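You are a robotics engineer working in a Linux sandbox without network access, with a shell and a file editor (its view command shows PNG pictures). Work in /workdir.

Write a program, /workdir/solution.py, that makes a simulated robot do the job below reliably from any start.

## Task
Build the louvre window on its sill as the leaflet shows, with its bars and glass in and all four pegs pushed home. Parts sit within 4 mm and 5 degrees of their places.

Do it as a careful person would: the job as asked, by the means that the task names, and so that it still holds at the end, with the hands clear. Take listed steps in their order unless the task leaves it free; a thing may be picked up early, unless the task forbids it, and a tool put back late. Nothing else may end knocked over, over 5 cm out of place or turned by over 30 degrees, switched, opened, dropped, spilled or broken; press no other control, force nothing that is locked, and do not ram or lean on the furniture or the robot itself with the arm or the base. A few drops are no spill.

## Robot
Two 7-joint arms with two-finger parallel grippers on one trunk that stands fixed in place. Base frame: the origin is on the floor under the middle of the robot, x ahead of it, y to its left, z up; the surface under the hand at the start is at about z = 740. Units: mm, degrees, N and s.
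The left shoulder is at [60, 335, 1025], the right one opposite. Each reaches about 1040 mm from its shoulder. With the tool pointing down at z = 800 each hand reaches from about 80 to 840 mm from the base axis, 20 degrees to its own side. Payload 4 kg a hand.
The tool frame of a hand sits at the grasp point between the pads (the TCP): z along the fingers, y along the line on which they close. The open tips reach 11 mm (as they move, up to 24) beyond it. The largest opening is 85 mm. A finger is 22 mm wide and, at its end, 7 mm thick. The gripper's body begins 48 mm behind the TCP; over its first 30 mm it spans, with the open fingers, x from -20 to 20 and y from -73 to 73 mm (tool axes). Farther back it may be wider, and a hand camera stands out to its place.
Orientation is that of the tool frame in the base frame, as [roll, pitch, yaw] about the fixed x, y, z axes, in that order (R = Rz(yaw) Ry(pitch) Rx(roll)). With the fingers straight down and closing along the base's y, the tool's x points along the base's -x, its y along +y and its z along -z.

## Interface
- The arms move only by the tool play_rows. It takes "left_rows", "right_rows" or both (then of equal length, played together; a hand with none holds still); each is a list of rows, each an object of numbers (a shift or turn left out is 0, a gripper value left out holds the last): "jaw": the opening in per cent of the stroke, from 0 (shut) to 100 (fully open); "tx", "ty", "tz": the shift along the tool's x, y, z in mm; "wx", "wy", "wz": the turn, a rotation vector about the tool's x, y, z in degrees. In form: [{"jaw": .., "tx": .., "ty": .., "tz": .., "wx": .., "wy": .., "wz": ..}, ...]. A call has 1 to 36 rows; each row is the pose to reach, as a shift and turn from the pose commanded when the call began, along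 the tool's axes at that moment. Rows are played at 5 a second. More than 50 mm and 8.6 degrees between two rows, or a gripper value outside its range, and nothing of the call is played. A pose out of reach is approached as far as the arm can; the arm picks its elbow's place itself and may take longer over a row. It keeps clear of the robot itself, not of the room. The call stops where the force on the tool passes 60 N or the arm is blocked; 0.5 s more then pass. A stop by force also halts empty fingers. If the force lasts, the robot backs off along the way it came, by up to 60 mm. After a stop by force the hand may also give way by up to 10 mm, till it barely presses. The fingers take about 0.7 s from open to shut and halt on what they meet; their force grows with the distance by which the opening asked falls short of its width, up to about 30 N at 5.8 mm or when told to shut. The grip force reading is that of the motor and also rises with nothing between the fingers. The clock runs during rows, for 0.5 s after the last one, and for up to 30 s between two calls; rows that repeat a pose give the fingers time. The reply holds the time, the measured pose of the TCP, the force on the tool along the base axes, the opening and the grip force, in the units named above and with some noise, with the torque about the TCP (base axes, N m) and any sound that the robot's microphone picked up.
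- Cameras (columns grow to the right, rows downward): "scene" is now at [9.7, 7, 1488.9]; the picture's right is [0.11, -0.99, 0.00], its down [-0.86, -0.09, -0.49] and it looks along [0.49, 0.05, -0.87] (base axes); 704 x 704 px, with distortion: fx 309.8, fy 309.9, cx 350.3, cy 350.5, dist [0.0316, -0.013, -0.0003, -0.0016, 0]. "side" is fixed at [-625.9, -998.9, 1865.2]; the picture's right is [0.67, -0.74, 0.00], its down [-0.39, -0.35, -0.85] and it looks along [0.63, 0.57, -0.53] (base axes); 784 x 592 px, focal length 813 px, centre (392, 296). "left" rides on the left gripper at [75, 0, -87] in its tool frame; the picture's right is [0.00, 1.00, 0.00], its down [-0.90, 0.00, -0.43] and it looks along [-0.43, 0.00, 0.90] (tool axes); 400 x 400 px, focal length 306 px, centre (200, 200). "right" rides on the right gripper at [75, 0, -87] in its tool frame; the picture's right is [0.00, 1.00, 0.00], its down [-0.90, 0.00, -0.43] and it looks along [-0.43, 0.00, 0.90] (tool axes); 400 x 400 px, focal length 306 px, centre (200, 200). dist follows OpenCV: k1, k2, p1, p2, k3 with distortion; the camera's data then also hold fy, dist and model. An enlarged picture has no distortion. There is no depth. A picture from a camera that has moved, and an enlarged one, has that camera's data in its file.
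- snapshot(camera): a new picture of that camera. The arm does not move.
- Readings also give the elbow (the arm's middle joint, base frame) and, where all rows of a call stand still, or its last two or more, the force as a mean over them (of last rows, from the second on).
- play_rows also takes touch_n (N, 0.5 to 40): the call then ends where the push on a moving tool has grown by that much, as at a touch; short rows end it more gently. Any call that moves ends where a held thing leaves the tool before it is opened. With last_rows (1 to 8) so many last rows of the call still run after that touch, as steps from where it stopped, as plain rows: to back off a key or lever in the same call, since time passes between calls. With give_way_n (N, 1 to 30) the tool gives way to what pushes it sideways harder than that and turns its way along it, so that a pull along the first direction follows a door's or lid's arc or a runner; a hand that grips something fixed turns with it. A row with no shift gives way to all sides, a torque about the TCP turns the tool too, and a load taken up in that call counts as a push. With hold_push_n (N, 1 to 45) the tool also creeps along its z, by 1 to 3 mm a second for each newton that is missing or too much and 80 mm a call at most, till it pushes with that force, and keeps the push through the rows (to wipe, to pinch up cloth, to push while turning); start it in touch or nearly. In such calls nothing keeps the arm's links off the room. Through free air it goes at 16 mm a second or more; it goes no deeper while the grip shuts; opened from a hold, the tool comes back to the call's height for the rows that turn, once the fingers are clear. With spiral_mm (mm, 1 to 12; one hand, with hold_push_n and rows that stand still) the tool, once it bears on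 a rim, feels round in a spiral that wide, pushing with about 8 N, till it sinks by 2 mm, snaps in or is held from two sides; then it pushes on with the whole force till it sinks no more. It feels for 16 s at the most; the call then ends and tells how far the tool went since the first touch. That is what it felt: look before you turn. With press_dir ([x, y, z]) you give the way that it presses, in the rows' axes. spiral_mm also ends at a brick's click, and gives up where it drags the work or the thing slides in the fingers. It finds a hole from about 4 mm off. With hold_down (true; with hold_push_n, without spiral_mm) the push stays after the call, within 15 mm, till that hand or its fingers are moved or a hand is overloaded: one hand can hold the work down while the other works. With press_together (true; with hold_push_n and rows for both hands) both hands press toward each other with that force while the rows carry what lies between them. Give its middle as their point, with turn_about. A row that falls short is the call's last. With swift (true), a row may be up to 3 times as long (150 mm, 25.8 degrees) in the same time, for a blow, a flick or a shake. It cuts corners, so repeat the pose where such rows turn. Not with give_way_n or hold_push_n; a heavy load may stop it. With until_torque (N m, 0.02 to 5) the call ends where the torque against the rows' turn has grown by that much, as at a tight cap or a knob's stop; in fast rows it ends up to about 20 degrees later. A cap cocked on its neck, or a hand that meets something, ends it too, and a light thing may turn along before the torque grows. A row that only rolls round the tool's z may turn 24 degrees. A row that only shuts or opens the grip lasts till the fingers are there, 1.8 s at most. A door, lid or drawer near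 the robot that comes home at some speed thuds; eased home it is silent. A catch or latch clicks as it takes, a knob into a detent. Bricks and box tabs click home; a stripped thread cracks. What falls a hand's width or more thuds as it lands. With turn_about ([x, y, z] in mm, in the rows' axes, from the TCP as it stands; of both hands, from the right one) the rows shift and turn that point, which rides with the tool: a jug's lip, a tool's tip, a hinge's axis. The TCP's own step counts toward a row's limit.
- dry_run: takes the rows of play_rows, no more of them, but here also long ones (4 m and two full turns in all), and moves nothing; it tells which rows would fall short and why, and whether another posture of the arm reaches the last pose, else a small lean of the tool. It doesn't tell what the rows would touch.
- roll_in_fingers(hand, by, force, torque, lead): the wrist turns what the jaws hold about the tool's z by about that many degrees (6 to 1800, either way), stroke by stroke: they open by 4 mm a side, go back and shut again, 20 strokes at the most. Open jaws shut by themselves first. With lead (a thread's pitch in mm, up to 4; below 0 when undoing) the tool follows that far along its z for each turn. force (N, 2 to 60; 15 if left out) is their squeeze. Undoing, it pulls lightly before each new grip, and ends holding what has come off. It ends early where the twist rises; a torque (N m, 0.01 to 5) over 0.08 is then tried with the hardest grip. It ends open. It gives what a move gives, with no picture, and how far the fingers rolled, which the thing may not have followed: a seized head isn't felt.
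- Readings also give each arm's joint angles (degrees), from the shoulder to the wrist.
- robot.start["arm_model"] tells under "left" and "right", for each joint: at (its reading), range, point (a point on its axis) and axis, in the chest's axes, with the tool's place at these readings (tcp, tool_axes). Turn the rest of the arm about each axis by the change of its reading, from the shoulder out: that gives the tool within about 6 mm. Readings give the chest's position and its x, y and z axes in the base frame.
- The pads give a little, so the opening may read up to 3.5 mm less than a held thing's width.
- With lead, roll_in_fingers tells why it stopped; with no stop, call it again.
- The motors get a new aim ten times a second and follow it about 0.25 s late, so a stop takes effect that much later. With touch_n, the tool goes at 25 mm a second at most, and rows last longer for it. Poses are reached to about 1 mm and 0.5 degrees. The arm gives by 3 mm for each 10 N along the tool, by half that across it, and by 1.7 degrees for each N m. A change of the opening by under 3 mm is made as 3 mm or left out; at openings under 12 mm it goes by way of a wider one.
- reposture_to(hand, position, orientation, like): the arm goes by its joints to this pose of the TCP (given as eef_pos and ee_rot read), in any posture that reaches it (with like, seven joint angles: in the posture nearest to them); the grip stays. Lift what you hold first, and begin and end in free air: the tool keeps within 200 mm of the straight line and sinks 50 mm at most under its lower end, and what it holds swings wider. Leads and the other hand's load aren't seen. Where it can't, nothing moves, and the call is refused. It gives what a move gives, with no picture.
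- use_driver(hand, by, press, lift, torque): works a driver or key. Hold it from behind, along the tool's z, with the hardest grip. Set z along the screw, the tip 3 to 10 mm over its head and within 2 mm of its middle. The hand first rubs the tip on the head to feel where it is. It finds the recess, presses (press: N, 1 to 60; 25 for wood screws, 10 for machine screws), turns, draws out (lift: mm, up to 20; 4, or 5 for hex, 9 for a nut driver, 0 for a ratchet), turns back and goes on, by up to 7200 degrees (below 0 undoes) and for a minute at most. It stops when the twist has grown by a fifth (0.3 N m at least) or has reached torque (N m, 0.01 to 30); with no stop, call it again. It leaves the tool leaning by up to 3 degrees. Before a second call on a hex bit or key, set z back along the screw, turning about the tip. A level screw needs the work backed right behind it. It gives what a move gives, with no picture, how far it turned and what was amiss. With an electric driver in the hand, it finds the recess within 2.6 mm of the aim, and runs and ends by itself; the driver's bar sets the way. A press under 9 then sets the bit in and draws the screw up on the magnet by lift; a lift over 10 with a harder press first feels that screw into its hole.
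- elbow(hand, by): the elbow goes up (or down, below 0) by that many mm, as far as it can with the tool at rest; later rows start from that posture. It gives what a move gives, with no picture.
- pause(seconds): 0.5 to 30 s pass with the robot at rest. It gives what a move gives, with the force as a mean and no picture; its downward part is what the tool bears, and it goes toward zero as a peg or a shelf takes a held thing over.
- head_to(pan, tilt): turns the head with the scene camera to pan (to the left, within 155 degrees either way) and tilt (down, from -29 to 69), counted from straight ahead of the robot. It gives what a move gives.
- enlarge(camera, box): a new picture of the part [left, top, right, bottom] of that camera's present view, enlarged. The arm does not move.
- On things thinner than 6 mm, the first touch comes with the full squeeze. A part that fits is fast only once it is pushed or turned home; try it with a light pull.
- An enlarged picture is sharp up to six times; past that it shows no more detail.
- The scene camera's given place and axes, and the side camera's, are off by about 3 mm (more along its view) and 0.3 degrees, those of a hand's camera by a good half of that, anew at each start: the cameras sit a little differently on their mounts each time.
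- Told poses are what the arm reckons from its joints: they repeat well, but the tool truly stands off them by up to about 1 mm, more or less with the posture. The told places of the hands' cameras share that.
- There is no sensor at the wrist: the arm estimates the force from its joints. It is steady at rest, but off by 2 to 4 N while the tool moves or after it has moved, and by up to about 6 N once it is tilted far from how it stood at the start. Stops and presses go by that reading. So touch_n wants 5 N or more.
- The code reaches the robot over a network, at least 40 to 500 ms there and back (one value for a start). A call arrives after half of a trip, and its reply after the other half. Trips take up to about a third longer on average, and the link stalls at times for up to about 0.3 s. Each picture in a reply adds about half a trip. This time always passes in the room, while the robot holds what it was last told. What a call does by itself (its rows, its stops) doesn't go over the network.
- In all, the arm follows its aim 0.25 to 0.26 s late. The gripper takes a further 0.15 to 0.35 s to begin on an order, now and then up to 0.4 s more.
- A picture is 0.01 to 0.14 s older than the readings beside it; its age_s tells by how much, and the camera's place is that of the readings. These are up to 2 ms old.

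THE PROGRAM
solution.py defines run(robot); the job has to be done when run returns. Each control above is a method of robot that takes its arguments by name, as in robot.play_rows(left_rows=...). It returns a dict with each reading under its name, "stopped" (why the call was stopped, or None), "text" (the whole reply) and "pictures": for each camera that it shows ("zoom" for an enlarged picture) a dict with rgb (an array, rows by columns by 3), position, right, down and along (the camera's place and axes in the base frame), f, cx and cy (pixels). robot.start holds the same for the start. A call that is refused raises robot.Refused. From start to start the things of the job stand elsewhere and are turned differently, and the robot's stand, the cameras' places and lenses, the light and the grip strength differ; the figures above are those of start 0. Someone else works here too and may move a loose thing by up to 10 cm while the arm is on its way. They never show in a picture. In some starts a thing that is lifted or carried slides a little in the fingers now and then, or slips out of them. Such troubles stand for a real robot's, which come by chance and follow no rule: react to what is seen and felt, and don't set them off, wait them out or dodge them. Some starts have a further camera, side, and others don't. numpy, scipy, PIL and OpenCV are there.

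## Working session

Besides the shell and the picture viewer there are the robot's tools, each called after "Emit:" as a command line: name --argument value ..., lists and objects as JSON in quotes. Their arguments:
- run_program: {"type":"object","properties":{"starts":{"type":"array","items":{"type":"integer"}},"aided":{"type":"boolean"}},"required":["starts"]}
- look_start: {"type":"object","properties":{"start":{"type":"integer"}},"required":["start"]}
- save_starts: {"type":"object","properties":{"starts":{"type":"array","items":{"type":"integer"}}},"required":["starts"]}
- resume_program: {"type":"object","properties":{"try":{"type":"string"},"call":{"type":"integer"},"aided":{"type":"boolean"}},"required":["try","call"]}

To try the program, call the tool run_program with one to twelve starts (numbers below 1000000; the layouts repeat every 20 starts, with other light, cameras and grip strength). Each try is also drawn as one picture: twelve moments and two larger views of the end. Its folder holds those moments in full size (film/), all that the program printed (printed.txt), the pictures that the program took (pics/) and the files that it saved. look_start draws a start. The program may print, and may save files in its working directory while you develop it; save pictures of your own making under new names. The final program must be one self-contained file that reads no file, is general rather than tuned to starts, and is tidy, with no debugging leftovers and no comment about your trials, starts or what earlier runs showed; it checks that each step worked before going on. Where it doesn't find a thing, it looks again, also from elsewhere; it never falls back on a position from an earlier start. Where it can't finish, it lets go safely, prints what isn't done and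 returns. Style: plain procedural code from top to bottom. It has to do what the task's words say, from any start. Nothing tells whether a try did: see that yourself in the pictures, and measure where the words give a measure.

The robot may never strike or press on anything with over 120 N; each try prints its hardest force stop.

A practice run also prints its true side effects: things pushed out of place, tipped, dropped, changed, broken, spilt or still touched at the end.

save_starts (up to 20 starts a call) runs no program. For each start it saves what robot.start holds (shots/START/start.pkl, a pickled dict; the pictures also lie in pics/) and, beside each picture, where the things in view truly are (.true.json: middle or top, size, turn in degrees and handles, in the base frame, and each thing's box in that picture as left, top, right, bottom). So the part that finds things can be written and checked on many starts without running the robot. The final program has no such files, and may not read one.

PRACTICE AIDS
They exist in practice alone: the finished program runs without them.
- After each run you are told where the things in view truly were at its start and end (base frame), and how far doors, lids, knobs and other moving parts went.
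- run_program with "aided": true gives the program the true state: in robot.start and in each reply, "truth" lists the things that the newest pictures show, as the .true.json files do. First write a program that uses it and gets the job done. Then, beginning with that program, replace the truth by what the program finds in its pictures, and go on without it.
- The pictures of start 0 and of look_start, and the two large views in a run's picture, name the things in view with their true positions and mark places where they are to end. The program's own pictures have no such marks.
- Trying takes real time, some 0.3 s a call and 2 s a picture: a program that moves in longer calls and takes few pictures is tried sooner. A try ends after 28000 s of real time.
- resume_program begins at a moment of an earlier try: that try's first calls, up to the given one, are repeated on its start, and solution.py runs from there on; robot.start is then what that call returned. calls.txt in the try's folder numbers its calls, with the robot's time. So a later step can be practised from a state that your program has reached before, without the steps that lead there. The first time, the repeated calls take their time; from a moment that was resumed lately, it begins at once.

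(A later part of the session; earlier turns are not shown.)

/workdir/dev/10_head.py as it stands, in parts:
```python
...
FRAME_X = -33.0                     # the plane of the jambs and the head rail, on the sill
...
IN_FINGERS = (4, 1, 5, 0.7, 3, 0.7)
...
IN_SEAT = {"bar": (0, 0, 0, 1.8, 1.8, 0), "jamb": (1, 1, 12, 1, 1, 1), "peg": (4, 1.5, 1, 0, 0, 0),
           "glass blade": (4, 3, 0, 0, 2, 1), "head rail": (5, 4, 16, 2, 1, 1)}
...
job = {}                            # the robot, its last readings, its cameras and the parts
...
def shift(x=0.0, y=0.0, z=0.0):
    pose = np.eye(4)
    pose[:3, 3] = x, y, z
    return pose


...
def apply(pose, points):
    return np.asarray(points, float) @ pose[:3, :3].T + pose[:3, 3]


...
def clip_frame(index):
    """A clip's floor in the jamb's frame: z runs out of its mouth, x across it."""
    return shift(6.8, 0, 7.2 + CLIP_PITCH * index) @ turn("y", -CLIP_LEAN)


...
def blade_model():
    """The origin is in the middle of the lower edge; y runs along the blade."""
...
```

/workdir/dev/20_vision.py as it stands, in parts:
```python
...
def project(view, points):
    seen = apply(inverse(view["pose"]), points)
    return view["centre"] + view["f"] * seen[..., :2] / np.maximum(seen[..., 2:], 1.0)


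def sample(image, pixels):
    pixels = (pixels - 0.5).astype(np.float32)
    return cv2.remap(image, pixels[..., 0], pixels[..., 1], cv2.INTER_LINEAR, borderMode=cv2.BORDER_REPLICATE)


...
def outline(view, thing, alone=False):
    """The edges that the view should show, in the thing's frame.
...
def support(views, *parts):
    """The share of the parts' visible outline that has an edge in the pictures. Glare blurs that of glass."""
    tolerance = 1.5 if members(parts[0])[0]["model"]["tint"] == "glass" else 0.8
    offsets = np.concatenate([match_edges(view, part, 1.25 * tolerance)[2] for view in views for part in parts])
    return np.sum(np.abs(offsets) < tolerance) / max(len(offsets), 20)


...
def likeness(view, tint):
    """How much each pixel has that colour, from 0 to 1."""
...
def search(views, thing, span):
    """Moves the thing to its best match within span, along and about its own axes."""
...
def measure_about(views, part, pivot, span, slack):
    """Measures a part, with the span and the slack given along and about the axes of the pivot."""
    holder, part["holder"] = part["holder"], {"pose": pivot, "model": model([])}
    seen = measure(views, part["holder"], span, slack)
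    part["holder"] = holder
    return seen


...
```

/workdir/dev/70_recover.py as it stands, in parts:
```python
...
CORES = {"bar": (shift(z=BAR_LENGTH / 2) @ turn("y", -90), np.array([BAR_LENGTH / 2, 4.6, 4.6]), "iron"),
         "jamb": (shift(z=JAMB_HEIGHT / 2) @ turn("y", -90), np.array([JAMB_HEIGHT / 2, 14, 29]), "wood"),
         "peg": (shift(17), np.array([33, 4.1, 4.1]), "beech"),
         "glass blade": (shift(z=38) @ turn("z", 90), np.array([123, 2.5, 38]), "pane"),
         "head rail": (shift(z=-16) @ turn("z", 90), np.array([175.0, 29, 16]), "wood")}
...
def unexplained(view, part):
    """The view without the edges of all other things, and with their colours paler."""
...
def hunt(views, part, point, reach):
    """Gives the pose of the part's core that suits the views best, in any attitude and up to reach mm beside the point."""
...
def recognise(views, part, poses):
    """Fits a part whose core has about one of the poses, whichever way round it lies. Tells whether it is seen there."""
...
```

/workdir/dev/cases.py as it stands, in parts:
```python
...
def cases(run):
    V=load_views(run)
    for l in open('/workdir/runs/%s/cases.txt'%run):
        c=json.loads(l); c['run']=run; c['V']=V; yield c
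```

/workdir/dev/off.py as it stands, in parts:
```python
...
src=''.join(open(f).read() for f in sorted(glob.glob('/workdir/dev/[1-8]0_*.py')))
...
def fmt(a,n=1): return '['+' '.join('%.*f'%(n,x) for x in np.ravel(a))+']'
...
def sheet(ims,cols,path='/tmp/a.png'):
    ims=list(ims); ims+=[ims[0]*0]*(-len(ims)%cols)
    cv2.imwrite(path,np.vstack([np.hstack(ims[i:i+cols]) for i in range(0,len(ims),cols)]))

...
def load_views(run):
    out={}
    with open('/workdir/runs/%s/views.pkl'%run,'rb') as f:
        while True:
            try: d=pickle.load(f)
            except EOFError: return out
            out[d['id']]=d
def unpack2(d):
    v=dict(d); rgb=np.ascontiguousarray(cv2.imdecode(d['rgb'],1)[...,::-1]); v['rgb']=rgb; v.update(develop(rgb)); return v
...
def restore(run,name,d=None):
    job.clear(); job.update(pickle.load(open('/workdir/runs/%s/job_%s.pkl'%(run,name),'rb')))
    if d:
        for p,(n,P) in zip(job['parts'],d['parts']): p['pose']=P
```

```bash
cd /workdir; cat dev/off.py dev/cases.py dev/t21.py dev/t22.py mont.py
```

```text
import sys; sys.path.insert(0,"/workdir/dev")
import glob, time, pickle, sys
src=''.join(open(f).read() for f in sorted(glob.glob('/workdir/dev/[1-8]0_*.py')))
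exec(compile(src,'lib','exec'))
np.set_printoptions(precision=2,suppress=True,linewidth=170)
def fmt(a,n=1): return '['+' '.join('%.*f'%(n,x) for x in np.ravel(a))+']'
def pp(P): return fmt(P[:3,3])+fmt(Rotation.from_matrix(P[:3,:3]).as_euler('xyz',degrees=True),2)
def unpack(d):
    v=dict(d); rgb=cv2.imdecode(d['rgb'],1); v['rgb']=rgb; v.update(develop(rgb)); return v
def survey(path):
    rec=pickle.load(open(path,'rb')); job.clear(); job.update(rec['job'],parts=[]); V={}
    for d in rec['views']: V.setdefault(d['tag'],[]).append(unpack(d))
    T={}
    for t in rec['truth']: T.setdefault(t['name'],[]).append(t)
    return V,T
def overlay(view,parts,size=600):
    k=size/view['rgb'].shape[0]; im=cv2.resize(view['rgb'][...,::-1],None,fx=k,fy=k,interpolation=cv2.INTER_CUBIC)
    for part in parts:
        P,way,off=match_edges(view,part,1.0)
        for u,o in zip(project(view,apply(part['pose'],P))*k-.5,off):
            cv2.circle(im,(int(u[0]*16),int(u[1]*16)),18,(0,255,0) if abs(o)<0.7 else (255,0,255),-1,cv2.LINE_AA,4)
    return im
def sheet(ims,cols,path='/tmp/a.png'):
    ims=list(ims); ims+=[ims[0]*0]*(-len(ims)%cols)
    cv2.imwrite(path,np.vstack([np.hstack(ims[i:i+cols]) for i in range(0,len(ims),cols)]))

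SILL=beam_model(124,370,40,-33,(18.8,28.8),5.25,-15); RAIL=beam_model(58,350,32,0,(19.6,29.6),6.4,-16)
def calib(V,T):
    s=T['window sill'][0]; r=T['head rail'][0]
    sill=new_part('sill',SILL,shift(*s['centre'][:2],780)@turn('z',s['yaw']+90)); rail=new_part('rail',RAIL,shift(*r['centre'][:2],772)@turn('z',r['yaw']+90))
    vs=V['sill']+V['rail']+V['cal']; fl=(10,10,0,0,0,5)
    for reach in(6,2):
        m=fit(vs,[(sill,fl),(rail,fl)],reach,{'scene':(4,4,6,.4,.4,.4),'left':(2,2,2,.25,.25,.25),'right':(2,2,2,.25,.25,.25)})
        for c in m: job[c]['mount']=m[c]
    for l in V.values():
        for v in l: v['pose']=v['told']@job[v['camera']]['mount']
    return sill,rail
def onplane(view,px,z):
    d=view['pose'][:3,:3]@np.r_[(np.array(px)-view['centre'])/view['f'],1]; e=view['pose'][:3,3]; return e+d*(z-e[2])/d[2]
def fit_params(views,part,make,p0,slack,pslack,reach=3):
    """joint fit of pose and model params (numeric derivative of the matched points by nearest counterpart)"""
    from scipy.spatial import cKDTree
    p=np.array(p0,float); prior=part['pose']
    for reach in np.geomspace(reach,1,7):
        part['model']=make(p); rows=[];offs=[]
        for v in views:
            P,way,off=match_edges(v,part,reach); ok=np.isfinite(off); P,way,off=P[ok],way[ok],off[ok]
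            if not len(P): continue
            loc=way@part['pose'][:3,:3]; row=[np.c_[loc,np.radians(np.cross(P,loc))]]
            for i in range(len(p)):
                q=p.copy(); q[i]+=0.02; e=outline(v,{**part,'model':make(q)},True)[:,:3]
                d=e[cKDTree(e).query(P)[1]]-P; d[norm(d)>0.2]=0; row.append(((d*loc).sum(1)/0.02)[:,None])
            rows.append(np.hstack(row)); offs.append(off)
        A=np.vstack(rows); b=np.concatenate(offs); sl=np.r_[slack,pslack]+1e-4; drift=np.r_[between(prior,part['pose']),p-p0]; st=np.zeros(len(sl))
        for sp in reach*np.array([1,.5,.3,.25]):
            W=A.T/(1+((b-A@st)/sp)**2)**2; st=np.linalg.solve(W@A+np.diag(sl**-2.),W@b-drift/sl**2)
        part['pose']=part['pose']@from_twist(st[:6]); p+=st[6:]
    part['model']=make(p); return p

def load_views(run):
    out={}
    with open('/workdir/runs/%s/views.pkl'%run,'rb') as f:
        while True:
            try: d=pickle.load(f)
            except EOFError: return out
            out[d['id']]=d
def unpack2(d):
    v=dict(d); rgb=np.ascontiguousarray(cv2.imdecode(d['rgb'],1)[...,::-1]); v['rgb']=rgb; v.update(develop(rgb)); return v
def note(*a): print(*a)
def draw(*a): pass
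def restore(run,name,d=None):
    job.clear(); job.update(pickle.load(open('/workdir/runs/%s/job_%s.pkl'%(run,name),'rb')))
    if d:
        for p,(n,P) in zip(job['parts'],d['parts']): p['pose']=P
import json
def cases(run):
    V=load_views(run)
    for l in open('/workdir/runs/%s/cases.txt'%run):
        c=json.loads(l); c['run']=run; c['V']=V; yield c
exec(open('/workdir/dev/off.py').read()); exec(open('/workdir/dev/cases.py').read())
import ik,os
LOG=[]
def note(*a): LOG.append(' '.join(map(str,a)))
TP={}
def tool_pose(h): return TP[h]
def can_follow(h,p): return True
def chain(part):
    for h in HANDS: TP[h]=parking(h)
    job['last']={h+'_joint angles':PARKED for h in HANDS}
    t0=time.time(); part['holder']=None; part['tried']=[]; job['random']=np.random.default_rng(0)
    try:
        hand,grip=plan_fetch(part); print(LOG[-1],'along %.0f'%(inverse(CORES[part['name']][0])@grip['tool'])[0,3],'%.0fs'%(time.time()-t0))
        for _ in range(3):
            if grip['turn'] is not None: break
            part['holder']=job[hand]; TP[hand]=part['pose']@grip['tool']; job[hand]['width']=grip['width']; giver=hand; part['tried']=[]
            hand=HANDS[hand=='left']; t0=time.time(); grip,part['pose']=plan_passing(giver,hand); print('     ',LOG[-1],'%.0fs'%(time.time()-t0))
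    except (Lost,Trouble) as e: print(e,'%.0fs'%(time.time()-t0))
    sys.stdout.flush()
if 'start' in sys.argv[1]:
    for a in sys.argv[1:]:   # run:save:call
        run,name,i=a.split(':'); restore(run,name,load_views(run)[int(i)]); print(a,end=': '); chain([p for p in job['parts'] if p['astray']][0])
    sys.exit()
for r in map(int,sys.argv[1].split(',')):
    for c in cases('039_start%d'%r):
        t=c['truth']
        if t['centre'][2]<700 or (len(sys.argv)>2 and c['name'] not in sys.argv[2]) or (r,c['n']) in((42,2),(42,4),(42,10),(44,1),(44,2),(44,4),(42,8),(44,8),(54,8)): continue
        restore(c['run'],'drop%d'%c['n']); job["rail"]["model"]=RAIL; part=job['parts'][c['part']]; part['holder']=None; job['random']=np.random.default_rng(0)
        f='/tmp/pose_%d_%d.npy'%(r,c['n'])
        if os.path.exists(f): part['pose']=np.load(f)
        else:
            views=[unpack2(c['V'][i]) for i in c['views']]; half=CORES[part['name']][1]
            recognise(views,part,[hunt(s,part,np.array(t['centre']),half[0]/2+10) for s in([unexplained(v,part) for v in views],views)]); np.save(f,part['pose'])
        print(r,c['n'],c['name'],t['centre'],t['tilt'],end=': '); chain(part)
exec(open('/workdir/dev/off.py').read())
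import re
for run in ('040_start79','040_start61','040_start77'):
    V=load_views(run); name=None; seen=set()
    for l in open('/workdir/runs/%s/log.txt'%run):
        if 'SAVE' in l and 'trouble' not in l: name=l.split()[3]
        if ' check ' in l and name[-1] in '01':
            i=int(l.split()[2]); restore(run,name,V[i]); v=unpack2(V[i]); s=job['sill']; P=s['pose']; out=[]; vp=v['pose']
            for d in ((0,0,0),(0,15,0),(0,-40,0),(15,0,0),(6,0,0),(0,0,3)):
                relocate(s,P@shift(*d[:2])@turn('z',d[2])); v['pose']=vp; align(v,s,(2,2,0,0,0,0)); out.append('%.2f/%.2f'%(support([v],s),support([v],s,*job['jambs'])))
            print(run,name,i,len(outline(v,s)),*out)
import sys
from PIL import Image, ImageDraw
# usage: mont.py out cols size files...
out,cols,size=sys.argv[1],int(sys.argv[2]),int(sys.argv[3]); fs=sys.argv[4:]
rows=(len(fs)+cols-1)//cols
ims=[Image.open(f).convert('RGB') for f in fs]
h=int(size*ims[0].height/ims[0].width)
W=Image.new('RGB',(cols*size,rows*h))
for j,(f,im) in enumerate(zip(fs,ims)):
    s=min(size/im.width,h/im.height)
    im=im.resize((int(im.width*s),int(im.height*s)),Image.LANCZOS)
    ImageDraw.Draw(im).text((3,3),f.split('/')[-1],fill=(255,255,0))
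    W.paste(im,((j%cols)*size,(j//cols)*h))
W.save(out)
```

```bash
cd /workdir; awk '$1+0>=256 && $1+0<=297' runs/040_start79/log.txt | cut -c1-230
```

```text
258 spot sill [258] [582.2 58.3 780.0][0.00 0.00 -5.37] [4.6 -1.9 0.0 0.0 0.0 1.5] 0.94
258 inspect peg 258 [0.9 -0.1 0.1 0.0 0.0 0.0] [0.93 0.24 0.16 0.26 0.33 0.52 0.73]
258 ==== SAVE peg2_0 call 258
259 spot head rail [259] [499.7 309.6 812.0][-0.00 -0.00 -89.96] [0.1 -0.0 -0.0 -0.0 -0.0 -0.0] 0.99
260 spot head rail [260] [499.7 309.8 812.0][-0.00 -0.00 -89.93] [-0.1 0.0 -0.0 -0.0 -0.0 0.0] 1.00
262 spot peg block [262] [418.0 -356.0 777.0][-0.00 -0.00 18.02] [-0.0 -0.1 -0.0 -0.0 0.0 -0.1] 0.97
264 grip peg [1.4 -1.0 1.1] [-73.0, 69.8, -80.3, 133.5, 83.2, 52.5, 138.7]
265 aside [0.0 0.0 0.0] roll 10
268 check 268 0.69 336
271 check 271 0.67 177
274 backed [12.2 -1.9 -2.2] [3.6 0.1 0.1] [13.5, 71.4, -44.6, 47.9, 27.5, 61.3, 55.0] [447.9, 244.2, 1162.9]
277 sight [276, 277] [-0.2 -0.1 -0.4 0.0 0.2 0.1] held [0.99] [0.99 0.00] anchors [0.98 1.00] ['[-0.1 -0.1 -0.3]', '[0.0 -0.0 0.0]']
279 lined [-0.45 0.17 -0.17] [-0.20 0.03 -0.41] [10.0, 50.7, -50.0, 113.1, 75.1, 49.6, 67.7]
279 in [-35.46 0.48 -0.15 -0.20 0.03 -0.41] [-0.1 -2.3 -0.5]
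280    > play_rows ('r', '[451.0 -67.8 775.4]', '[2.4 -0.3 -0.8]', 14.8) stopped in row 13 (right hand): TOUCH
281 in [-17.54 0.99 -1.48 -0.11 0.13 -0.38] [3.7 0.0 -1.9]
281 press [0.0 0.0 0.0 0.0 0.0 0.0] [0.0 0.0 0.0 0.0 0.0 0.0] [0.0 0.0 0.0 0.0 0.0 0.0] [179.9, -19.4, -95.1] [-179.5, 14.0, 174.5]
282 press [0.0 0.0 0.0 0.0 0.0 0.2] [0.0 0.0 0.0 2.2 -0.2 -0.2] [-0.1 -0.1 -0.1 -5.0 -0.7 0.1] [179.9, -19.4, -95.1] [-179.4, 13.9, 174.5]
283 press [0.0 0.0 0.1 0.1 -0.1 0.4] [-0.0 -0.0 -0.1 4.3 -0.5 -0.5] [0.1 -0.1 -0.2 -9.2 -0.2 0.6] [180.0, -19.4, -95.1] [-179.4, 13.7, 174.6]
284    > play_rows ('l', '[644.2 -80.6 785.5]', '[5.6 0.5 -1.0]', 0.0) ('r', '[451.9 -68.0 775.7]', '[-9.0 -0.7 0.8]', 14.8) 
284 press [0.4 0.3 0.4 0.9 -0.2 0.2] [-0.4 -0.3 -0.5 5.8 -0.7 -0.4] [2.3 0.2 -0.8 -12.7 -0.7 2.7] [180.0, -19.4, -95.0] [-179.4, 13.8, 174.6]
285    > play_rows ('l', '[645.8 -80.3 785.5]', '[7.5 0.8 -1.2]', 0.0) ('r', '[453.4 -68.3 775.9]', '[-10.8 -0.9 -0.1]', 14.8) 
285 press [2.0 0.6 0.4 2.4 -0.5 0.4] [-2.6 -0.7 -0.8 6.9 -0.9 -0.3] [4.2 0.5 -1.0 -14.5 -0.9 1.8] [-179.8, -19.4, -95.0] [-179.3, 13.6, 174.5]
286 eased 0.5 of 0.0 [2.0 0.6 0.4 2.3 -0.7 0.8] [0.5 1.2 0.1 -0.9 0.0 -0.7] [8.6, 51.5, -49.6, 110.4, 74.1, 49.7, 71.8]
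292 spot sill [292] [577.5 61.9 780.0][0.00 0.00 -2.42] [-5.0 3.2 -0.0 -0.0 -0.0 2.9] 0.49
293 spot sill [293] [570.5 63.7 780.0][0.00 0.00 -0.20] [-12.1 4.3 0.0 0.0 0.0 5.2] 0.89
294 spot sill [294] [570.8 63.7 780.0][0.00 0.00 -0.19] [0.3 -0.0 0.0 0.0 0.0 0.0] 0.97
295 spot sill [295] [570.8 63.7 780.0][0.00 0.00 -0.18] [-0.0 -0.0 0.0 -0.0 0.0 0.0] 0.94
295 inspect peg 295 [-37.8 4.4 0.3 0.0 0.0 -5.3] [0.53 1.00]
295 ==== SAVE peg2_1 call 295
296 spot head rail [296] [499.7 309.6 812.0][-0.00 -0.00 -89.96] [0.1 0.0 -0.0 -0.0 -0.0 -0.0] 0.99
297 spot head rail [297] [499.7 309.8 812.0][-0.00 -0.00 -89.95] [-0.1 0.0 -0.0 -0.0 -0.0 0.0] 1.00
```

```bash
cd /workdir; grep -H "inspect glass" runs/0[34]*/log.txt | cut -c1-140 | tail -50; grep -n "def put_bar" -A10 bak3/*steps*.py
```

```text
runs/034_start46/log.txt:64 inspect glass blade 64 [-0.4 -0.1 0.0 0.0 -0.1 0.0] [0.59]
runs/034_start46/log.txt:64 inspect glass blade 64 [-0.4 0.3 -0.0 -0.0 -0.2 0.0] [0.57]
runs/034_start46/log.txt:64 inspect glass blade 64 [-0.8 -0.3 0.0 0.0 -0.3 -0.3] [0.76]
runs/035_start41/log.txt:453 inspect glass blade 453 [-0.5 0.4 -0.0 -0.0 -0.2 0.0] [0.54]
runs/035_start43/log.txt:318 inspect glass blade 318 [-0.5 -0.4 -0.0 0.0 -0.2 -0.1] [0.56]
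runs/035_start45/log.txt:337 inspect glass blade 337 [-0.3 -0.8 -0.0 0.0 -0.1 0.0] [0.59]
runs/035_start49/log.txt:327 inspect glass blade 327 [-0.3 -0.6 0.0 0.0 -0.1 0.0] [0.61]
runs/035_start49/log.txt:345 inspect glass blade 345 [-0.4 -0.0 -0.0 -0.0 -0.2 -0.0] [0.54]
runs/035_start52/log.txt:420 inspect glass blade 420 [-0.6 -0.7 0.0 0.0 -0.3 0.1] [0.53]
runs/035_start54/log.txt:308 inspect glass blade 308 [-0.4 0.0 0.0 -0.0 -0.2 0.4] [0.78]
runs/035_start54/log.txt:325 inspect glass blade 325 [-0.8 -0.4 -0.0 0.0 -0.4 0.1] [0.66]
runs/035_start54/log.txt:342 inspect glass blade 342 [-0.4 -0.4 -0.0 0.0 -0.2 0.0] [0.70]
runs/035_start56/log.txt:379 inspect glass blade 379 [-1.0 0.9 0.0 -0.0 -0.5 0.0] [0.65]
runs/035_start56/log.txt:398 inspect glass blade 398 [-0.4 -0.5 -0.0 0.0 -0.2 0.1] [0.56]
runs/040_start61/log.txt:334 inspect glass blade 334 [-0.4 -0.2 -0.0 -0.0 -0.2 0.0] [1.00]
runs/040_start61/log.txt:353 inspect glass blade 353 [-0.6 -0.1 -0.0 0.0 -0.2 -0.3] [0.99]
runs/040_start61/log.txt:374 inspect glass blade 374 [-0.6 0.0 -0.0 -0.0 -0.2 -0.0] [1.00]
runs/040_start77/log.txt:338 inspect glass blade 338 [-0.5 -0.6 0.0 0.0 -0.1 0.0] [0.99]
runs/040_start77/log.txt:359 inspect glass blade 359 [-0.6 0.0 -0.0 -0.0 -0.2 -0.0] [0.99]
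runs/040_start77/log.txt:380 inspect glass blade 380 [-0.4 0.6 -0.0 -0.0 -0.2 -0.0] [1.00]
runs/043_start66/log.txt:488 inspect glass blade 488 [-2.5 1.6 -0.0 -0.0 -1.0 0.2] [0.89]
runs/043_start66/log.txt:509 inspect glass blade 509 [-0.4 -1.2 -0.0 0.0 -0.2 0.1] [1.00]
runs/043_start66/log.txt:524 inspect glass blade 524 [4.6 2.0 0.0 0.0 1.9 -1.1] [0.80]
runs/043_start66/log.txt:557 inspect glass blade 557 [4.6 1.9 0.0 -0.0 2.0 -1.1] [0.85]
runs/043_start66/log.txt:590 inspect glass blade 590 [4.6 1.6 0.0 -0.0 1.9 -1.1] [0.82]
runs/043_start66/log.txt:623 inspect glass blade 623 [4.7 1.8 0.0 -0.0 2.0 -1.3] [0.85]
runs/043_start66/log.txt:656 inspect glass blade 656 [4.6 1.8 0.0 -0.0 1.9 -1.1] [0.86]
runs/043_start66/log.txt:689 inspect glass blade 689 [4.6 1.9 0.0 -0.0 1.9 -1.1] [0.82]
runs/043_start66/log.txt:722 inspect glass blade 722 [4.7 1.6 0.0 -0.0 2.0 -1.2] [0.82]
runs/043_start66/log.txt:755 inspect glass blade 755 [4.5 2.0 0.0 -0.0 1.9 -1.0] [0.82]
runs/043_start66/log.txt:788 inspect glass blade 788 [4.6 -0.3 0.0 0.1 1.9 -1.1] [0.79]
16:def put_bar(bar):
17-    hand = "right"
18-    pick(hand, bar, shift(z=BAR_LENGTH - 12) @ pointing(22), 30, 10, hover=60, lift=72)
19-    move(hand, tool_for(hand, raised(seat_of(bar), BAR_DEPTH + 38)))
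20-    insert(hand, [job["sill"]], seat_of(bar), (0, 0, BAR_DEPTH), (0, 0, 0), 9, gap=38)
21-    steady_bar(hand)
22-    let_go(hand, 30, 45)
23-
24-
25-def put_jamb(jamb):
26-    hand, sill = "left", job["sill"]
```

```bash
cd /workdir; cat > dev/t23.py <<'EOF'
exec(open('/workdir/dev/off.py').read().replace("exec(compile(src,","src=src.replace('peak > 3 * view[\"grain\"]','peak > TH(view)'); exec(compile(src,"))
TH=lambda v:3*v['grain']
for run in ('035_start41','035_start43','035_start45','035_start49','035_start52','035_start54','035_start56','040_start61','040_start77','043_start66'):
    V=load_views(run); name=None; n=0
    for l in open('/workdir/runs/%s/log.txt'%run):
        if 'SAVE' in l and 'trouble' not in l: name=l.split()[3]
        if 'inspect glass' in l and n<3:
            n+=1
            i=int(l.split()[4]); restore(run,name,V[i]); v=unpack2(V[i]); s=job['sill']; out=[]
            b=job['blades'][0]; b['model']=blade_model()
            for k in range(3):
                TH=lambda v:3*v['grain']
                seat=s['pose']@shift(FRAME_X)@clip_frame(k); b['pose']=seat; play=IN_SEAT['glass blade']
                measure_about([v],b,seat,play,np.array(play)/2+.3); r=[]
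                for m in (3,6,10,15,25):
                    TH=lambda v:m*v['grain']; r.append(support([v],b))
                for m in (.03,.06):
                    TH=lambda v:m; r.append(support([v],b))
                px=project(v,apply(b['pose'],b['model']['spots']))
                out.append(fmt(r,2)+' %.2f'%sample(likeness(v,'glass'),px[None]).mean())
            print(run[4:],name[6:],i,'%.4f'%v['grain'],*out)
EOF
python dev/t23.py
```

```text
start41 blade1_0 453 0.0092 [0.99 0.99 0.99 0.99 0.99 0.99 0.99] 0.99 [0.78 0.63 0.57 0.53 0.22 0.78 0.61] 0.05 [0.62 0.56 0.49 0.43 0.25 0.62 0.55] 0.34
start43 blade1_0 318 0.0071 [1.00 1.00 1.00 1.00 1.00 1.00 1.00] 0.96 [0.85 0.65 0.60 0.58 0.53 0.73 0.63] 0.03 [0.77 0.71 0.68 0.66 0.46 0.73 0.70] 0.45
start45 blade1_0 337 0.0070 [1.00 1.00 1.00 1.00 1.00 1.00 1.00] 0.97 [0.67 0.39 0.32 0.32 0.28 0.51 0.34] 0.06 [0.71 0.60 0.53 0.34 0.22 0.63 0.56] 0.12
start49 blade1_0 327 0.0079 [0.99 0.99 0.99 0.99 0.99 0.99 0.99] 0.98 [0.77 0.60 0.58 0.53 0.26 0.68 0.58] 0.02 [0.55 0.44 0.40 0.37 0.27 0.50 0.41] 0.28
start49 blade2_0 345 0.0078 [1.00 1.00 1.00 1.00 0.99 1.00 1.00] 0.98 [1.00 1.00 1.00 1.00 1.00 1.00 1.00] 0.98 [0.65 0.53 0.47 0.39 0.26 0.61 0.51] 0.26
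start52 blade1_0 420 0.0069 [0.99 0.99 0.99 0.99 0.99 0.99 0.99] 0.95 [0.78 0.61 0.54 0.52 0.45 0.63 0.56] 0.00 [0.46 0.37 0.33 0.28 0.25 0.39 0.34] 0.08
start54 blade1_0 308 0.0061 [1.00 1.00 1.00 1.00 1.00 1.00 1.00] 0.98 [0.75 0.46 0.40 0.39 0.35 0.53 0.40] 0.01 [0.63 0.55 0.52 0.50 0.37 0.56 0.53] 0.31
start54 blade2_0 325 0.0061 [0.98 0.98 0.98 0.98 0.98 0.98 0.98] 0.98 [1.00 1.00 1.00 1.00 1.00 1.00 1.00] 0.98 [0.76 0.69 0.64 0.53 0.37 0.70 0.64] 0.38
start54 blade3_0 342 0.0061 [0.99 0.99 0.99 0.99 0.99 0.99 0.99] 0.98 [1.00 1.00 1.00 1.00 1.00 1.00 1.00] 0.98 [0.99 0.99 0.99 0.99 0.99 0.99 0.99] 0.99
start56 blade1_0 379 0.0061 [1.00 1.00 1.00 1.00 0.99 1.00 1.00] 0.95 [0.81 0.65 0.62 0.59 0.54 0.66 0.62] 0.03 [0.61 0.49 0.44 0.39 0.34 0.52 0.46] 0.21
start56 blade2_0 398 0.0061 [1.00 1.00 1.00 1.00 1.00 1.00 1.00] 0.96 [0.99 0.99 0.99 0.99 0.99 0.99 0.99] 0.96 [0.59 0.46 0.42 0.37 0.34 0.48 0.43] 0.22
start61 blade1_0 334 0.0053 [1.00 1.00 1.00 1.00 1.00 1.00 1.00] 0.95 [0.84 0.67 0.64 0.62 0.56 0.67 0.63] 0.04 [0.60 0.54 0.50 0.42 0.39 0.54 0.46] 0.37
start61 blade2_0 353 0.0053 [1.00 1.00 1.00 1.00 1.00 1.00 1.00] 0.95 [0.99 0.99 0.99 0.99 0.99 0.99 0.99] 0.96 [0.59 0.52 0.47 0.43 0.38 0.52 0.46] 0.36
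start61 blade3_0 374 0.0053 [0.99 0.99 0.99 0.99 0.99 0.99 0.99] 0.95 [0.99 0.99 0.99 0.99 0.99 0.99 0.99] 0.97 [1.00 1.00 1.00 0.99 0.98 1.00 1.00] 0.97
start77 blade1_0 338 0.0099 [0.99 0.99 0.99 0.99 0.99 0.99 0.99] 0.99 [0.73 0.66 0.61 0.56 0.27 0.73 0.66] 0.09 [0.74 0.58 0.49 0.38 0.25 0.74 0.58] 0.23
start77 blade2_0 359 0.0097 [0.98 0.98 0.98 0.98 0.98 0.98 0.98] 0.99 [0.99 0.99 0.99 0.99 0.99 0.99 0.99] 0.99 [0.73 0.54 0.47 0.37 0.24 0.72 0.54] 0.25
start77 blade3_0 380 0.0095 [0.99 0.99 0.99 0.99 0.99 0.99 0.99] 0.99 [1.00 1.00 1.00 1.00 1.00 1.00 1.00] 1.00 [1.00 1.00 1.00 1.00 0.99 1.00 1.00] 1.00
start66 blade1_0 488 0.0066 [0.90 0.68 0.50 0.42 0.35 0.80 0.52] 0.05 [0.84 0.61 0.57 0.55 0.49 0.69 0.58] 0.04 [0.83 0.54 0.51 0.42 0.16 0.60 0.51] 0.11
start66 blade2_0 509 0.0066 [0.89 0.67 0.51 0.43 0.40 0.80 0.52] 0.05 [1.00 1.00 1.00 1.00 1.00 1.00 1.00] 0.98 [0.85 0.57 0.51 0.44 0.17 0.66 0.53] 0.11
start66 blade3_0 524 0.0066 [0.91 0.66 0.52 0.46 0.41 0.75 0.53] 0.05 [1.00 1.00 1.00 1.00 1.00 1.00 1.00] 0.98 [0.80 0.57 0.50 0.44 0.15 0.62 0.52] 0.11
```

```bash
cd /workdir; cat > dev/t24.py <<'EOF'
exec(open('/workdir/dev/off.py').read().replace("exec(compile(src,","src=src.replace('peak > 3 * view[\"grain\"]','peak > TH(view)'); exec(compile(src,"))
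exec(open('/workdir/dev/cases.py').read())
import re,os
TH=lambda v:3*v['grain']
def note(*a): pass
def sup(views,b):
    global TH
    r=[]
    for m in (3,5,8,12):
        TH=lambda v:m*v['grain']; r.append(fmt([support([v],b) for v in views],2))
    TH=lambda v:3*v['grain']
    return ' '.join(r)
for run in ('035_start54','035_start56','040_start61','040_start77'):
    V=load_views(run); name=None; n=0
    for l in open('/workdir/runs/%s/log.txt'%run):
        if 'SAVE' in l and 'trouble' not in l: name=l.split()[3]
        if ' sight ' in l and 'glass' in name:
            ids=[int(x) for x in re.search(r'\[(\d+), (\d+)\]',l).groups()]
            restore(run,name,V[ids[0]]); vs=[unpack2(V[i]) for i in ids]; b=job['blades'][int(name[11])-1]; b['model']=blade_model()
            measure_about(vs,b,V[ids[0]]['tool']['left'],(10,2,20,1,5,1),IN_FINGERS)
            print(run,name,sup(vs,b),[len(outline(v,b)) for v in vs])
for r in (42,44,48,54):
    for c in cases('039_start%d'%r):
        t=c['truth']
        if t['centre'][2]<700 or 'glass' not in c['name']: continue
        restore(c['run'],'drop%d'%c['n']); job["rail"]["model"]=RAIL; part=job['parts'][c['part']]; part['holder']=None; job['random']=np.random.default_rng(0)
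        views=[unpack2(c['V'][i]) for i in c['views']]; half=CORES[part['name']][1]
        recognise(views,part,[hunt(s,part,np.array(t['centre']),half[0]/2+10) for s in([unexplained(v,part) for v in views],views)])
        print(r,c['n'],t['centre'],fmt((part['pose']@CORES[part['name']][0])[:3,3]),sup(views,part))
EOF
python dev/t24.py
```

```text
035_start54 glass_blade1_0 [1.00 0.98] [1.00 0.98] [0.88 0.98] [0.86 0.98] [50, 55]
035_start54 glass_blade2_0 [1.00 1.00] [1.00 1.00] [0.98 1.00] [0.86 1.00] [50, 54]
035_start54 glass_blade3_0 [1.00 0.99] [1.00 0.99] [1.00 0.99] [0.98 0.99] [51, 118]
035_start56 glass_blade1_0 [1.00 1.00] [1.00 1.00] [0.91 1.00] [0.87 1.00] [55, 72]
035_start56 glass_blade2_0 [1.00 0.99] [1.00 0.98] [0.96 0.98] [0.89 0.98] [57, 89]
040_start61 glass_blade1_0 [1.00 1.00] [1.00 1.00] [1.00 1.00] [1.00 1.00] [51, 87]
040_start61 glass_blade2_0 [1.00 0.99] [1.00 0.99] [1.00 0.99] [0.96 0.99] [50, 123]
040_start61 glass_blade3_0 [1.00 1.00] [1.00 1.00] [1.00 1.00] [1.00 1.00] [46, 131]
040_start77 glass_blade1_0 [1.00 0.99] [1.00 0.99] [0.93 0.99] [0.88 0.99] [58, 126]
040_start77 glass_blade2_0 [1.00 0.99] [1.00 0.99] [1.00 0.99] [0.95 0.99] [62, 131]
040_start77 glass_blade3_0 [1.00 1.00] [1.00 1.00] [1.00 1.00] [0.98 0.99] [57, 136]
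42 8 [637.0, 459.0, 801.0] [636.6 459.1 800.8] [1.00 1.00 0.81] [1.00 1.00 0.81] [0.98 0.99 0.80] [0.86 0.70 0.72]
42 9 [551.0, 244.0, 791.0] [550.9 243.4 790.8] [1.00 1.00 1.00] [1.00 1.00 1.00] [1.00 1.00 1.00] [1.00 1.00 1.00]
44 8 [535.0, 467.0, 801.0] [534.1 468.0 801.5] [1.00 1.00 0.99] [0.97 1.00 0.99] [0.90 1.00 0.99] [0.81 0.97 0.98]
48 8 [538.0, 431.0, 801.0] [538.6 430.7 799.8] [1.00 0.93 0.99] [1.00 0.84 0.98] [0.98 0.68 0.96] [0.88 0.58 0.87]
48 9 [458.0, 30.0, 752.0] [457.4 29.6 752.5] [0.94 0.96 0.96] [0.90 0.93 0.94] [0.87 0.88 0.92] [0.84 0.88 0.91]
54 8 [578.0, 438.0, 801.0] [578.4 437.5 801.4] [1.00 0.98 1.00] [1.00 0.98 0.98] [0.99 0.95 0.90] [0.94 0.84 0.84]
54 9 [474.0, 79.0, 774.0] [464.1 77.5 782.5] [0.86 0.88 0.79] [0.82 0.85 0.75] [0.81 0.81 0.74] [0.81 0.80 0.74]
```

```bash
cd /workdir; for r in 043_start69 043_start67; do echo == $r; grep -E "sight|DROP|TROUBLE|GAVE|stopped|SAVE [a-z_]*[0-9]_" runs/$r/log.txt | grep -v "^stopped" | cut -c1-190 | head -42; done
```

```text
== 043_start69
34 ==== SAVE bar1_0 call 34
44 sight [43, 44] [-0.9 0.3 -0.9 -0.1 0.2 0.1] held [0.99] [1.00 0.99] anchors [1.00 1.00] ['[0.1 -0.3 0.0]', '[-0.0 -0.0 0.0]']
52 ==== SAVE bar2_0 call 52
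62 sight [61, 62] [-0.5 0.1 -0.3 0.2 -0.1 -0.1] held [1.00] [1.00 1.00] anchors [1.00 1.00] ['[0.1 -0.1 0.0]', '[-0.0 -0.0 0.1]']
70 ==== SAVE bar3_0 call 70
76 DROP bar from [497.1 -208.5 807.2][-0.09 -0.00 3.05] row 8 of 15
79 TROUBLE the right arm did not get where it was sent
83    > play_rows ('r', '[531.8 -32.5 1048.8]', '[0.3 1.3 0.8]', 0.0) stopped in row 3 (right hand): the held thing left the tool
84 GAVE UP the bar slipped out of the fingers
== 043_start67
34 ==== SAVE bar1_0 call 34
44 sight [43, 44] [-1.2 -0.4 -0.3 0.0 0.1 -0.0] held [1.00] [1.00 1.00] anchors [1.00 1.00] ['[-0.2 -0.3 0.2]', '[-0.2 -0.1 0.2]']
51 ==== SAVE bar2_0 call 51
61 sight [60, 61] [-0.9 -0.8 -0.7 -0.1 0.1 0.0] held [1.00] [1.00 1.00] anchors [0.98 1.00] ['[-0.2 -0.1 0.1]', '[-0.2 -0.0 0.1]']
68 ==== SAVE bar3_0 call 68
78 sight [77, 78] [-0.6 -0.3 -0.6 -0.1 0.1 0.0] held [1.00] [1.00 0.99] anchors [0.98 1.00] ['[-0.1 -0.3 0.0]', '[-0.2 -0.0 0.1]']
85 ==== SAVE bar4_0 call 85
95 sight [94, 95] [-0.6 -0.3 0.9 0.1 0.1 0.0] held [1.00] [1.00 1.00] anchors [0.98 1.00] ['[-0.2 -0.3 0.0]', '[-0.2 -0.0 0.1]']
103 ==== SAVE bar5_0 call 103
109 DROP bar from [541.9 -194.8 807.1][-0.00 -0.00 4.30] row 3 of 9
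113 TROUBLE the bar slipped out of the fingers
118 ==== SAVE bar5_1 call 118
181 GAVE UP cannot find the bar
```

```bash
cd /workdir; grep -A22 "^76 DROP" runs/043_start69/log.txt | cut -c1-260; for r in 043_start66 043_start68; do echo == $r; grep -E "sight|DROP|TROUBLE|GAVE" runs/$r/log.txt | grep -v "^stopped" | cut -c1-150 | head -22; done; grep -h -E "sight" runs/04[01]*/log.txt | grep -v "held \[\(1.00\|0.9.\)\]" | cut -c1-170
```

```text
76 DROP bar from [497.1 -208.5 807.2][-0.09 -0.00 3.05] row 8 of 15
79 SHORT right [19.3 -54.6 -8.6 0.4 -0.0 1.3] [13.2, 32.4, -48.2, 76.8, 42.4, 68.0, 123.3] 0
79 TROUBLE the right arm did not get where it was sent
79 time_s: 139.3
left_eef_pos: [449.7, 410.9, 1178.5]
left_ee_rot: [-179.9, 0.2, -149.9]
left_force: [-0.4, -0.5, 1.5]
left_mean force: [-0.28, -0.5, 1.41]
left_wrist_torque: [0.11, -0.08, -0.04]
left_width: 85.2
left_grip_force: 0.1
left_joint angles: [-44.5, 17.2, -48.7, 67.4, 13.1, 100.6, 149.5]
left_elbow: [139.9, 418.9, 1428.0]
right_eef_pos: [540.2, 5.2, 1049.2]
right_ee_rot: [179.9, 22.1, -171.1]
right_force: [-1.1, 0.6, 1.5]
right_mean force: [-1.08, 0.54, 1.48]
right_wrist_torque: [0.07, -0.37, 0.11]
right_width: 10.0
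right_grip_force: 32.8
right_joint angles: [13.2, 32.4, -48.2, 76.8, 42.4, 68.0, 123.3]
right_elbow: [278.0, -287.2, 1382.0]
right joints allow a turn about the tool's z of: [360.0, -60.0]
== 043_start66
44 sight [43, 44] [0.9 0.6 -0.9 -0.2 -0.4 0.1] held [1.00] [1.00 1.00] anchors [1.00 1.00] ['[-0.1 0.5 0.0]', '[-0.2 -0.2 0.0]']
62 sight [61, 62] [-0.3 0.3 -0.3 -0.2 -0.2 0.1] held [1.00] [1.00 1.00] anchors [1.00 1.00] ['[-0.2 0.9 -0.0]', '[-0.1 0.0 -0.0]']
79 sight [78, 79] [-1.3 0.5 0.3 -0.1 0.3 0.1] held [1.00] [1.00 1.00] anchors [0.98 1.00] ['[0.0 0.7 0.0]', '[0.4 0.1 -0.3]']
94 DROP bar from [579.8 -206.5 807.4][-0.09 0.00 1.30] row 9 of 12
100 sight [99, 100] [-3.5 -1.6 -21.2 2.8 2.7 -1.1] held [0.42 0.42 0.46] [0.53 0.40] anchors [1.00 1.00] ['[-0.1 0.8 -0.0]', '[0.2 0.2 -0.0]']
100 TROUBLE the bar or its place is not to be seen where it should be
109 sight [108, 109] [-0.8 -2.8 -8.5 2.1 -1.4 -0.8] held [0.36 0.39 0.42] [0.36 0.47] anchors [0.97 1.00] ['[-0.0 0.7 0.1]', '[0.1 0.1 -0.0]']
109 TROUBLE the bar or its place is not to be seen where it should be
118 sight [117, 118] [-2.3 -3.6 -4.5 2.7 -10.4 -1.1] held [0.17 0.21 0.37] [0.34 0.38] anchors [1.00 1.00] ['[-0.0 0.8 0.0]', '[0.0 0.1 -0.0]']
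118 TROUBLE the bar or its place is not to be seen where it should be
127 sight [126, 127] [-4.6 -2.7 -13.7 2.4 -9.0 -1.0] held [0.23 0.25 0.36] [0.40 0.34] anchors [1.00 1.00] ['[0.0 0.8 0.1]', '[-0.1 -0.0 0.0]']
127 TROUBLE the bar or its place is not to be seen where it should be
136 sight [135, 136] [-5.2 -2.1 -4.5 2.7 -9.5 -1.1] held [0.22 0.20 0.40] [0.39 0.40] anchors [0.98 1.00] ['[-0.2 0.7 0.0]', '[-0.1 0.0 -0.0]']
136 TROUBLE the bar or its place is not to be seen where it should be
145 sight [144, 145] [-1.6 0.8 -5.4 4.3 4.4 -1.7] held [0.44 0.46 0.55] [0.48 0.61] anchors [1.00 1.00] ['[-0.1 0.8 0.0]', '[-0.1 0.0 -0.0]']
145 TROUBLE the bar or its place is not to be seen where it should be
154 sight [153, 154] [-10.6 2.0 3.3 4.5 0.1 -1.9] held [0.44 0.46 0.96] [0.95 0.98] anchors [1.00 1.00] ['[-0.1 0.8 0.1]', '[-0.0 0.1 -0.0]']
157 sight [156, 157] [-0.4 0.2 1.6 0.3 -0.6 -0.1] held [0.98] [0.96 0.99] anchors [0.98 1.00] ['[-0.2 0.8 0.0]', '[0.1 0.1 -0.0]']
158 TROUBLE the right arm did not get where it was sent
167 sight [166, 167] [9.6 -1.9 18.3 -2.9 -10.5 1.2] held [0.44 0.43 0.85] [0.50 0.98] anchors [1.00 1.00] ['[-0.3 0.8 -0.1]', '[0.2 0.2 0.0]']
170 sight [169, 170] [1.7 0.1 4.0 -1.5 5.9 0.3] held [0.98] [0.97 0.99] anchors [1.00 1.00] ['[0.1 0.8 0.0]', '[0.2 0.2 0.0]']
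173 sight [172, 173] [-1.2 -0.1 -1.6 -0.1 0.7 0.1] held [0.99] [0.98 1.00] anchors [1.00 1.00] ['[-0.1 0.6 -0.1]', '[0.1 0.1 -0.0]']
== 043_start68
44 sight [43, 44] [-0.8 -0.1 -0.2 -0.2 0.1 0.1] held [1.00] [1.00 1.00] anchors [1.00 1.00] ['[-0.2 0.7 -0.0]', '[-0.0 0.0 0.1]']
63 sight [62, 63] [-1.5 0.6 -0.0 0.1 0.4 -0.0] held [1.00] [1.00 1.00] anchors [1.00 1.00] ['[-0.0 0.6 -0.0]', '[0.1 -0.0 -0.0]']
78 DROP bar from [529.8 -208.0 806.7][0.00 -0.00 -6.44] row 9 of 15
82 TROUBLE the bar slipped out of the fingers
129 sight [128, 129] [-0.4 0.7 1.0 0.1 0.7 -0.0] held [1.00] [1.00 1.00] anchors [0.98 0.99] ['[-1.8 -0.5 -1.1]', '[-0.1 -0.0 0.1]']
149 sight [148, 149] [-1.5 0.1 0.1 0.2 0.2 -0.1] held [1.00] [1.00 1.00] anchors [1.00 1.00] ['[0.1 0.5 0.0]', '[-0.0 -0.0 -0.0]']
168 sight [167, 168] [-0.3 -0.2 -0.2 0.1 -0.1 -0.1] held [1.00] [1.00 1.00] anchors [1.00 1.00] ['[0.3 0.5 0.1]', '[-0.0 0.0 0.1]']
187 sight [186, 187] [3.9 -0.2 14.1 0.1 -0.9 -0.2] held [0.90] [0.96 0.87] anchors [1.00 1.00] ['[-0.1 -0.7 -0.1]', '[-0.0 -0.1 -0.0]']
190 sight [189, 190] [-0.2 -0.1 0.9 -0.0 0.0 -0.1] held [0.92] [0.96 0.90] anchors [1.00 1.00] ['[-0.1 -0.5 -0.1]', '[-0.0 -0.1 -0.1]']
208 sight [207, 208] [1.5 0.2 5.8 0.3 -0.5 0.6] held [0.96] [0.99 0.94] anchors [1.00 1.00] ['[-0.0 -0.6 0.0]', '[-0.1 0.0 -0.0]']
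225 DROP head rail from [387.8 99.9 817.4][-0.00 -0.00 -6.64] row 1 of 30
229 TROUBLE the head rail slipped out of the fingers
410 TROUBLE cannot find the jamb stand
416 TROUBLE cannot find the jamb stand
422 TROUBLE cannot find the jamb stand
428 TROUBLE cannot find the jamb stand
434 TROUBLE cannot find the jamb stand
440 TROUBLE cannot find the jamb stand
445 GAVE UP the peg does not go home
139 sight [138, 139] [0.0 0.1 1.7 -0.1 -0.2 -0.5] held [0.89] [0.94 0.87] anchors [1.00 1.00] ['[0.7 -0.5 -0.1]', '[-0.1 -0.1 0.0]']
170 sight [169, 170] [13.4 1.2 38.5 -0.1 8.0 -0.3] held [0.54 0.94] [0.93 0.94] anchors [0.98 1.00] ['[0.4 0.4 -0.1]', '[-0.0 -0.0 0.0]']
216 sight [215, 216] [-0.1 0.0 2.3 -0.3 -0.1 -0.6] held [0.89] [0.92 0.88] anchors [1.00 1.00] ['[0.5 -0.2 -0.2]', '[-0.0 -0.1 0.0]']
```

```bash
cd /workdir; awk '$1+0>=109 && $1+0<=181' runs/043_start67/log.txt | grep -E "^[0-9]" | cut -c1-200; grep -i -A30 "true\|truly" runs/043_start67/printed.txt | head -5; ls runs/043_start67 | head -30
```

```text
109 DROP bar from [541.9 -194.8 807.1][-0.00 -0.00 4.30] row 3 of 9
113 TROUBLE the bar slipped out of the fingers
113 time_s: 204.9
113 ==== SAVE trouble113 call 113
118 spot sill [118] [583.9 47.8 780.0][-0.00 0.00 -1.07] [0.0 0.0 -0.0 -0.0 0.0 -0.0] 0.99
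118 inspect bar 118 [-0.0 0.0 -0.0 0.2 -1.2 0.0] [0.30]
118 ==== SAVE bar5_1 call 118
125 hunt [119, 121, 123, 125] [768.9 -61.5 869.7][-17.80 64.56 -23.52] 0.26
133 hunt [127, 129, 131, 133] [796.0 -53.3 853.8][110.67 -61.52 158.88] 0.45
133 hunt [127, 129, 131, 133] [773.7 -45.1 873.3][100.67 -65.38 159.40] 0.45
133 recognise [773.5 -44.3 878.5][98.73 -65.11 159.31] [0.60 0.60 0.70 0.70] [0.38 0.37 0.93 0.80]
141 hunt [135, 137, 139, 141] [770.7 -55.3 872.3][17.13 -64.51 159.97] 0.30
149 hunt [143, 145, 147, 149] [771.5 -67.8 853.6][146.33 64.35 -33.42] 0.44
149 hunt [143, 145, 147, 149] [786.5 -51.3 857.3][32.16 -63.39 153.70] 0.46
149 recognise [770.9 -68.6 850.7][145.35 64.16 -33.76] [0.74 0.74 0.52 0.52] [0.47 0.31 0.78 0.98]
157 hunt [151, 153, 155, 157] [647.5 105.8 875.3][168.20 -88.36 -83.48] 0.27
165 hunt [159, 161, 163, 165] [717.2 54.3 854.6][9.86 64.08 6.36] 0.29
165 hunt [159, 161, 163, 165] [619.0 37.8 783.7][-170.62 -2.36 -111.74] 0.32
165 recognise [617.1 34.1 785.2][-174.86 -0.54 -111.60] [0.58 0.58 0.76 0.76] [0.85 0.75 0.68 0.69]
173 hunt [167, 169, 171, 173] [661.4 -623.8 745.4][-161.40 0.88 -179.16] 0.39
181 hunt [175, 177, 179, 181] [708.6 -672.0 856.6][-85.42 57.55 -42.61] 0.44
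181 hunt [175, 177, 179, 181] [712.7 -675.6 847.1][178.02 58.17 -42.68] 0.46
181 recognise [715.5 -677.3 842.4][177.29 58.42 -43.67] [0.65 0.65 0.68 0.68] [0.67 0.73 0.63 0.62]
181 GAVE UP cannot find the bar
181 time_s: 417.1
181 ==== SAVE trouble181 call 181
calls.txt
film
film.png
job_bar1_0.pkl
job_bar2_0.pkl
job_bar3_0.pkl
job_bar4_0.pkl
job_bar5_0.pkl
job_bar5_1.pkl
job_trouble113.pkl
job_trouble181.pkl
log.txt
ov0036.jpg
ov0043.jpg
ov0044.jpg
ov0051.jpg
ov0053.jpg
ov0060.jpg
ov0061.jpg
ov0068.jpg
ov0070.jpg
ov0077.jpg
ov0078.jpg
ov0085.jpg
ov0087.jpg
ov0094.jpg
ov0095.jpg
ov0103.jpg
ov0105.jpg
ov0114.jpg
```

```bash
cd /workdir; cat > /tmp/v.py <<'EOF'
exec(open('/workdir/dev/off.py').read())
V=load_views(sys.argv[1]); ids=[int(x) for x in sys.argv[2].split(',')]; size=int(sys.argv[3]) if len(sys.argv)>3 else 400
ims=[cv2.resize(cv2.imdecode(V[i]['rgb'],1),(size,size)) for i in ids]
for im,i in zip(ims,ids): cv2.putText(im,str(i),(5,20),0,.7,(0,255,255),2)
sheet(ims,min(4,len(ims)))
EOF
cp /tmp/v.py dev/v.py; python dev/v.py 043_start67 119,121,123,125,159,161,163,165
```

```text
(no output)
```

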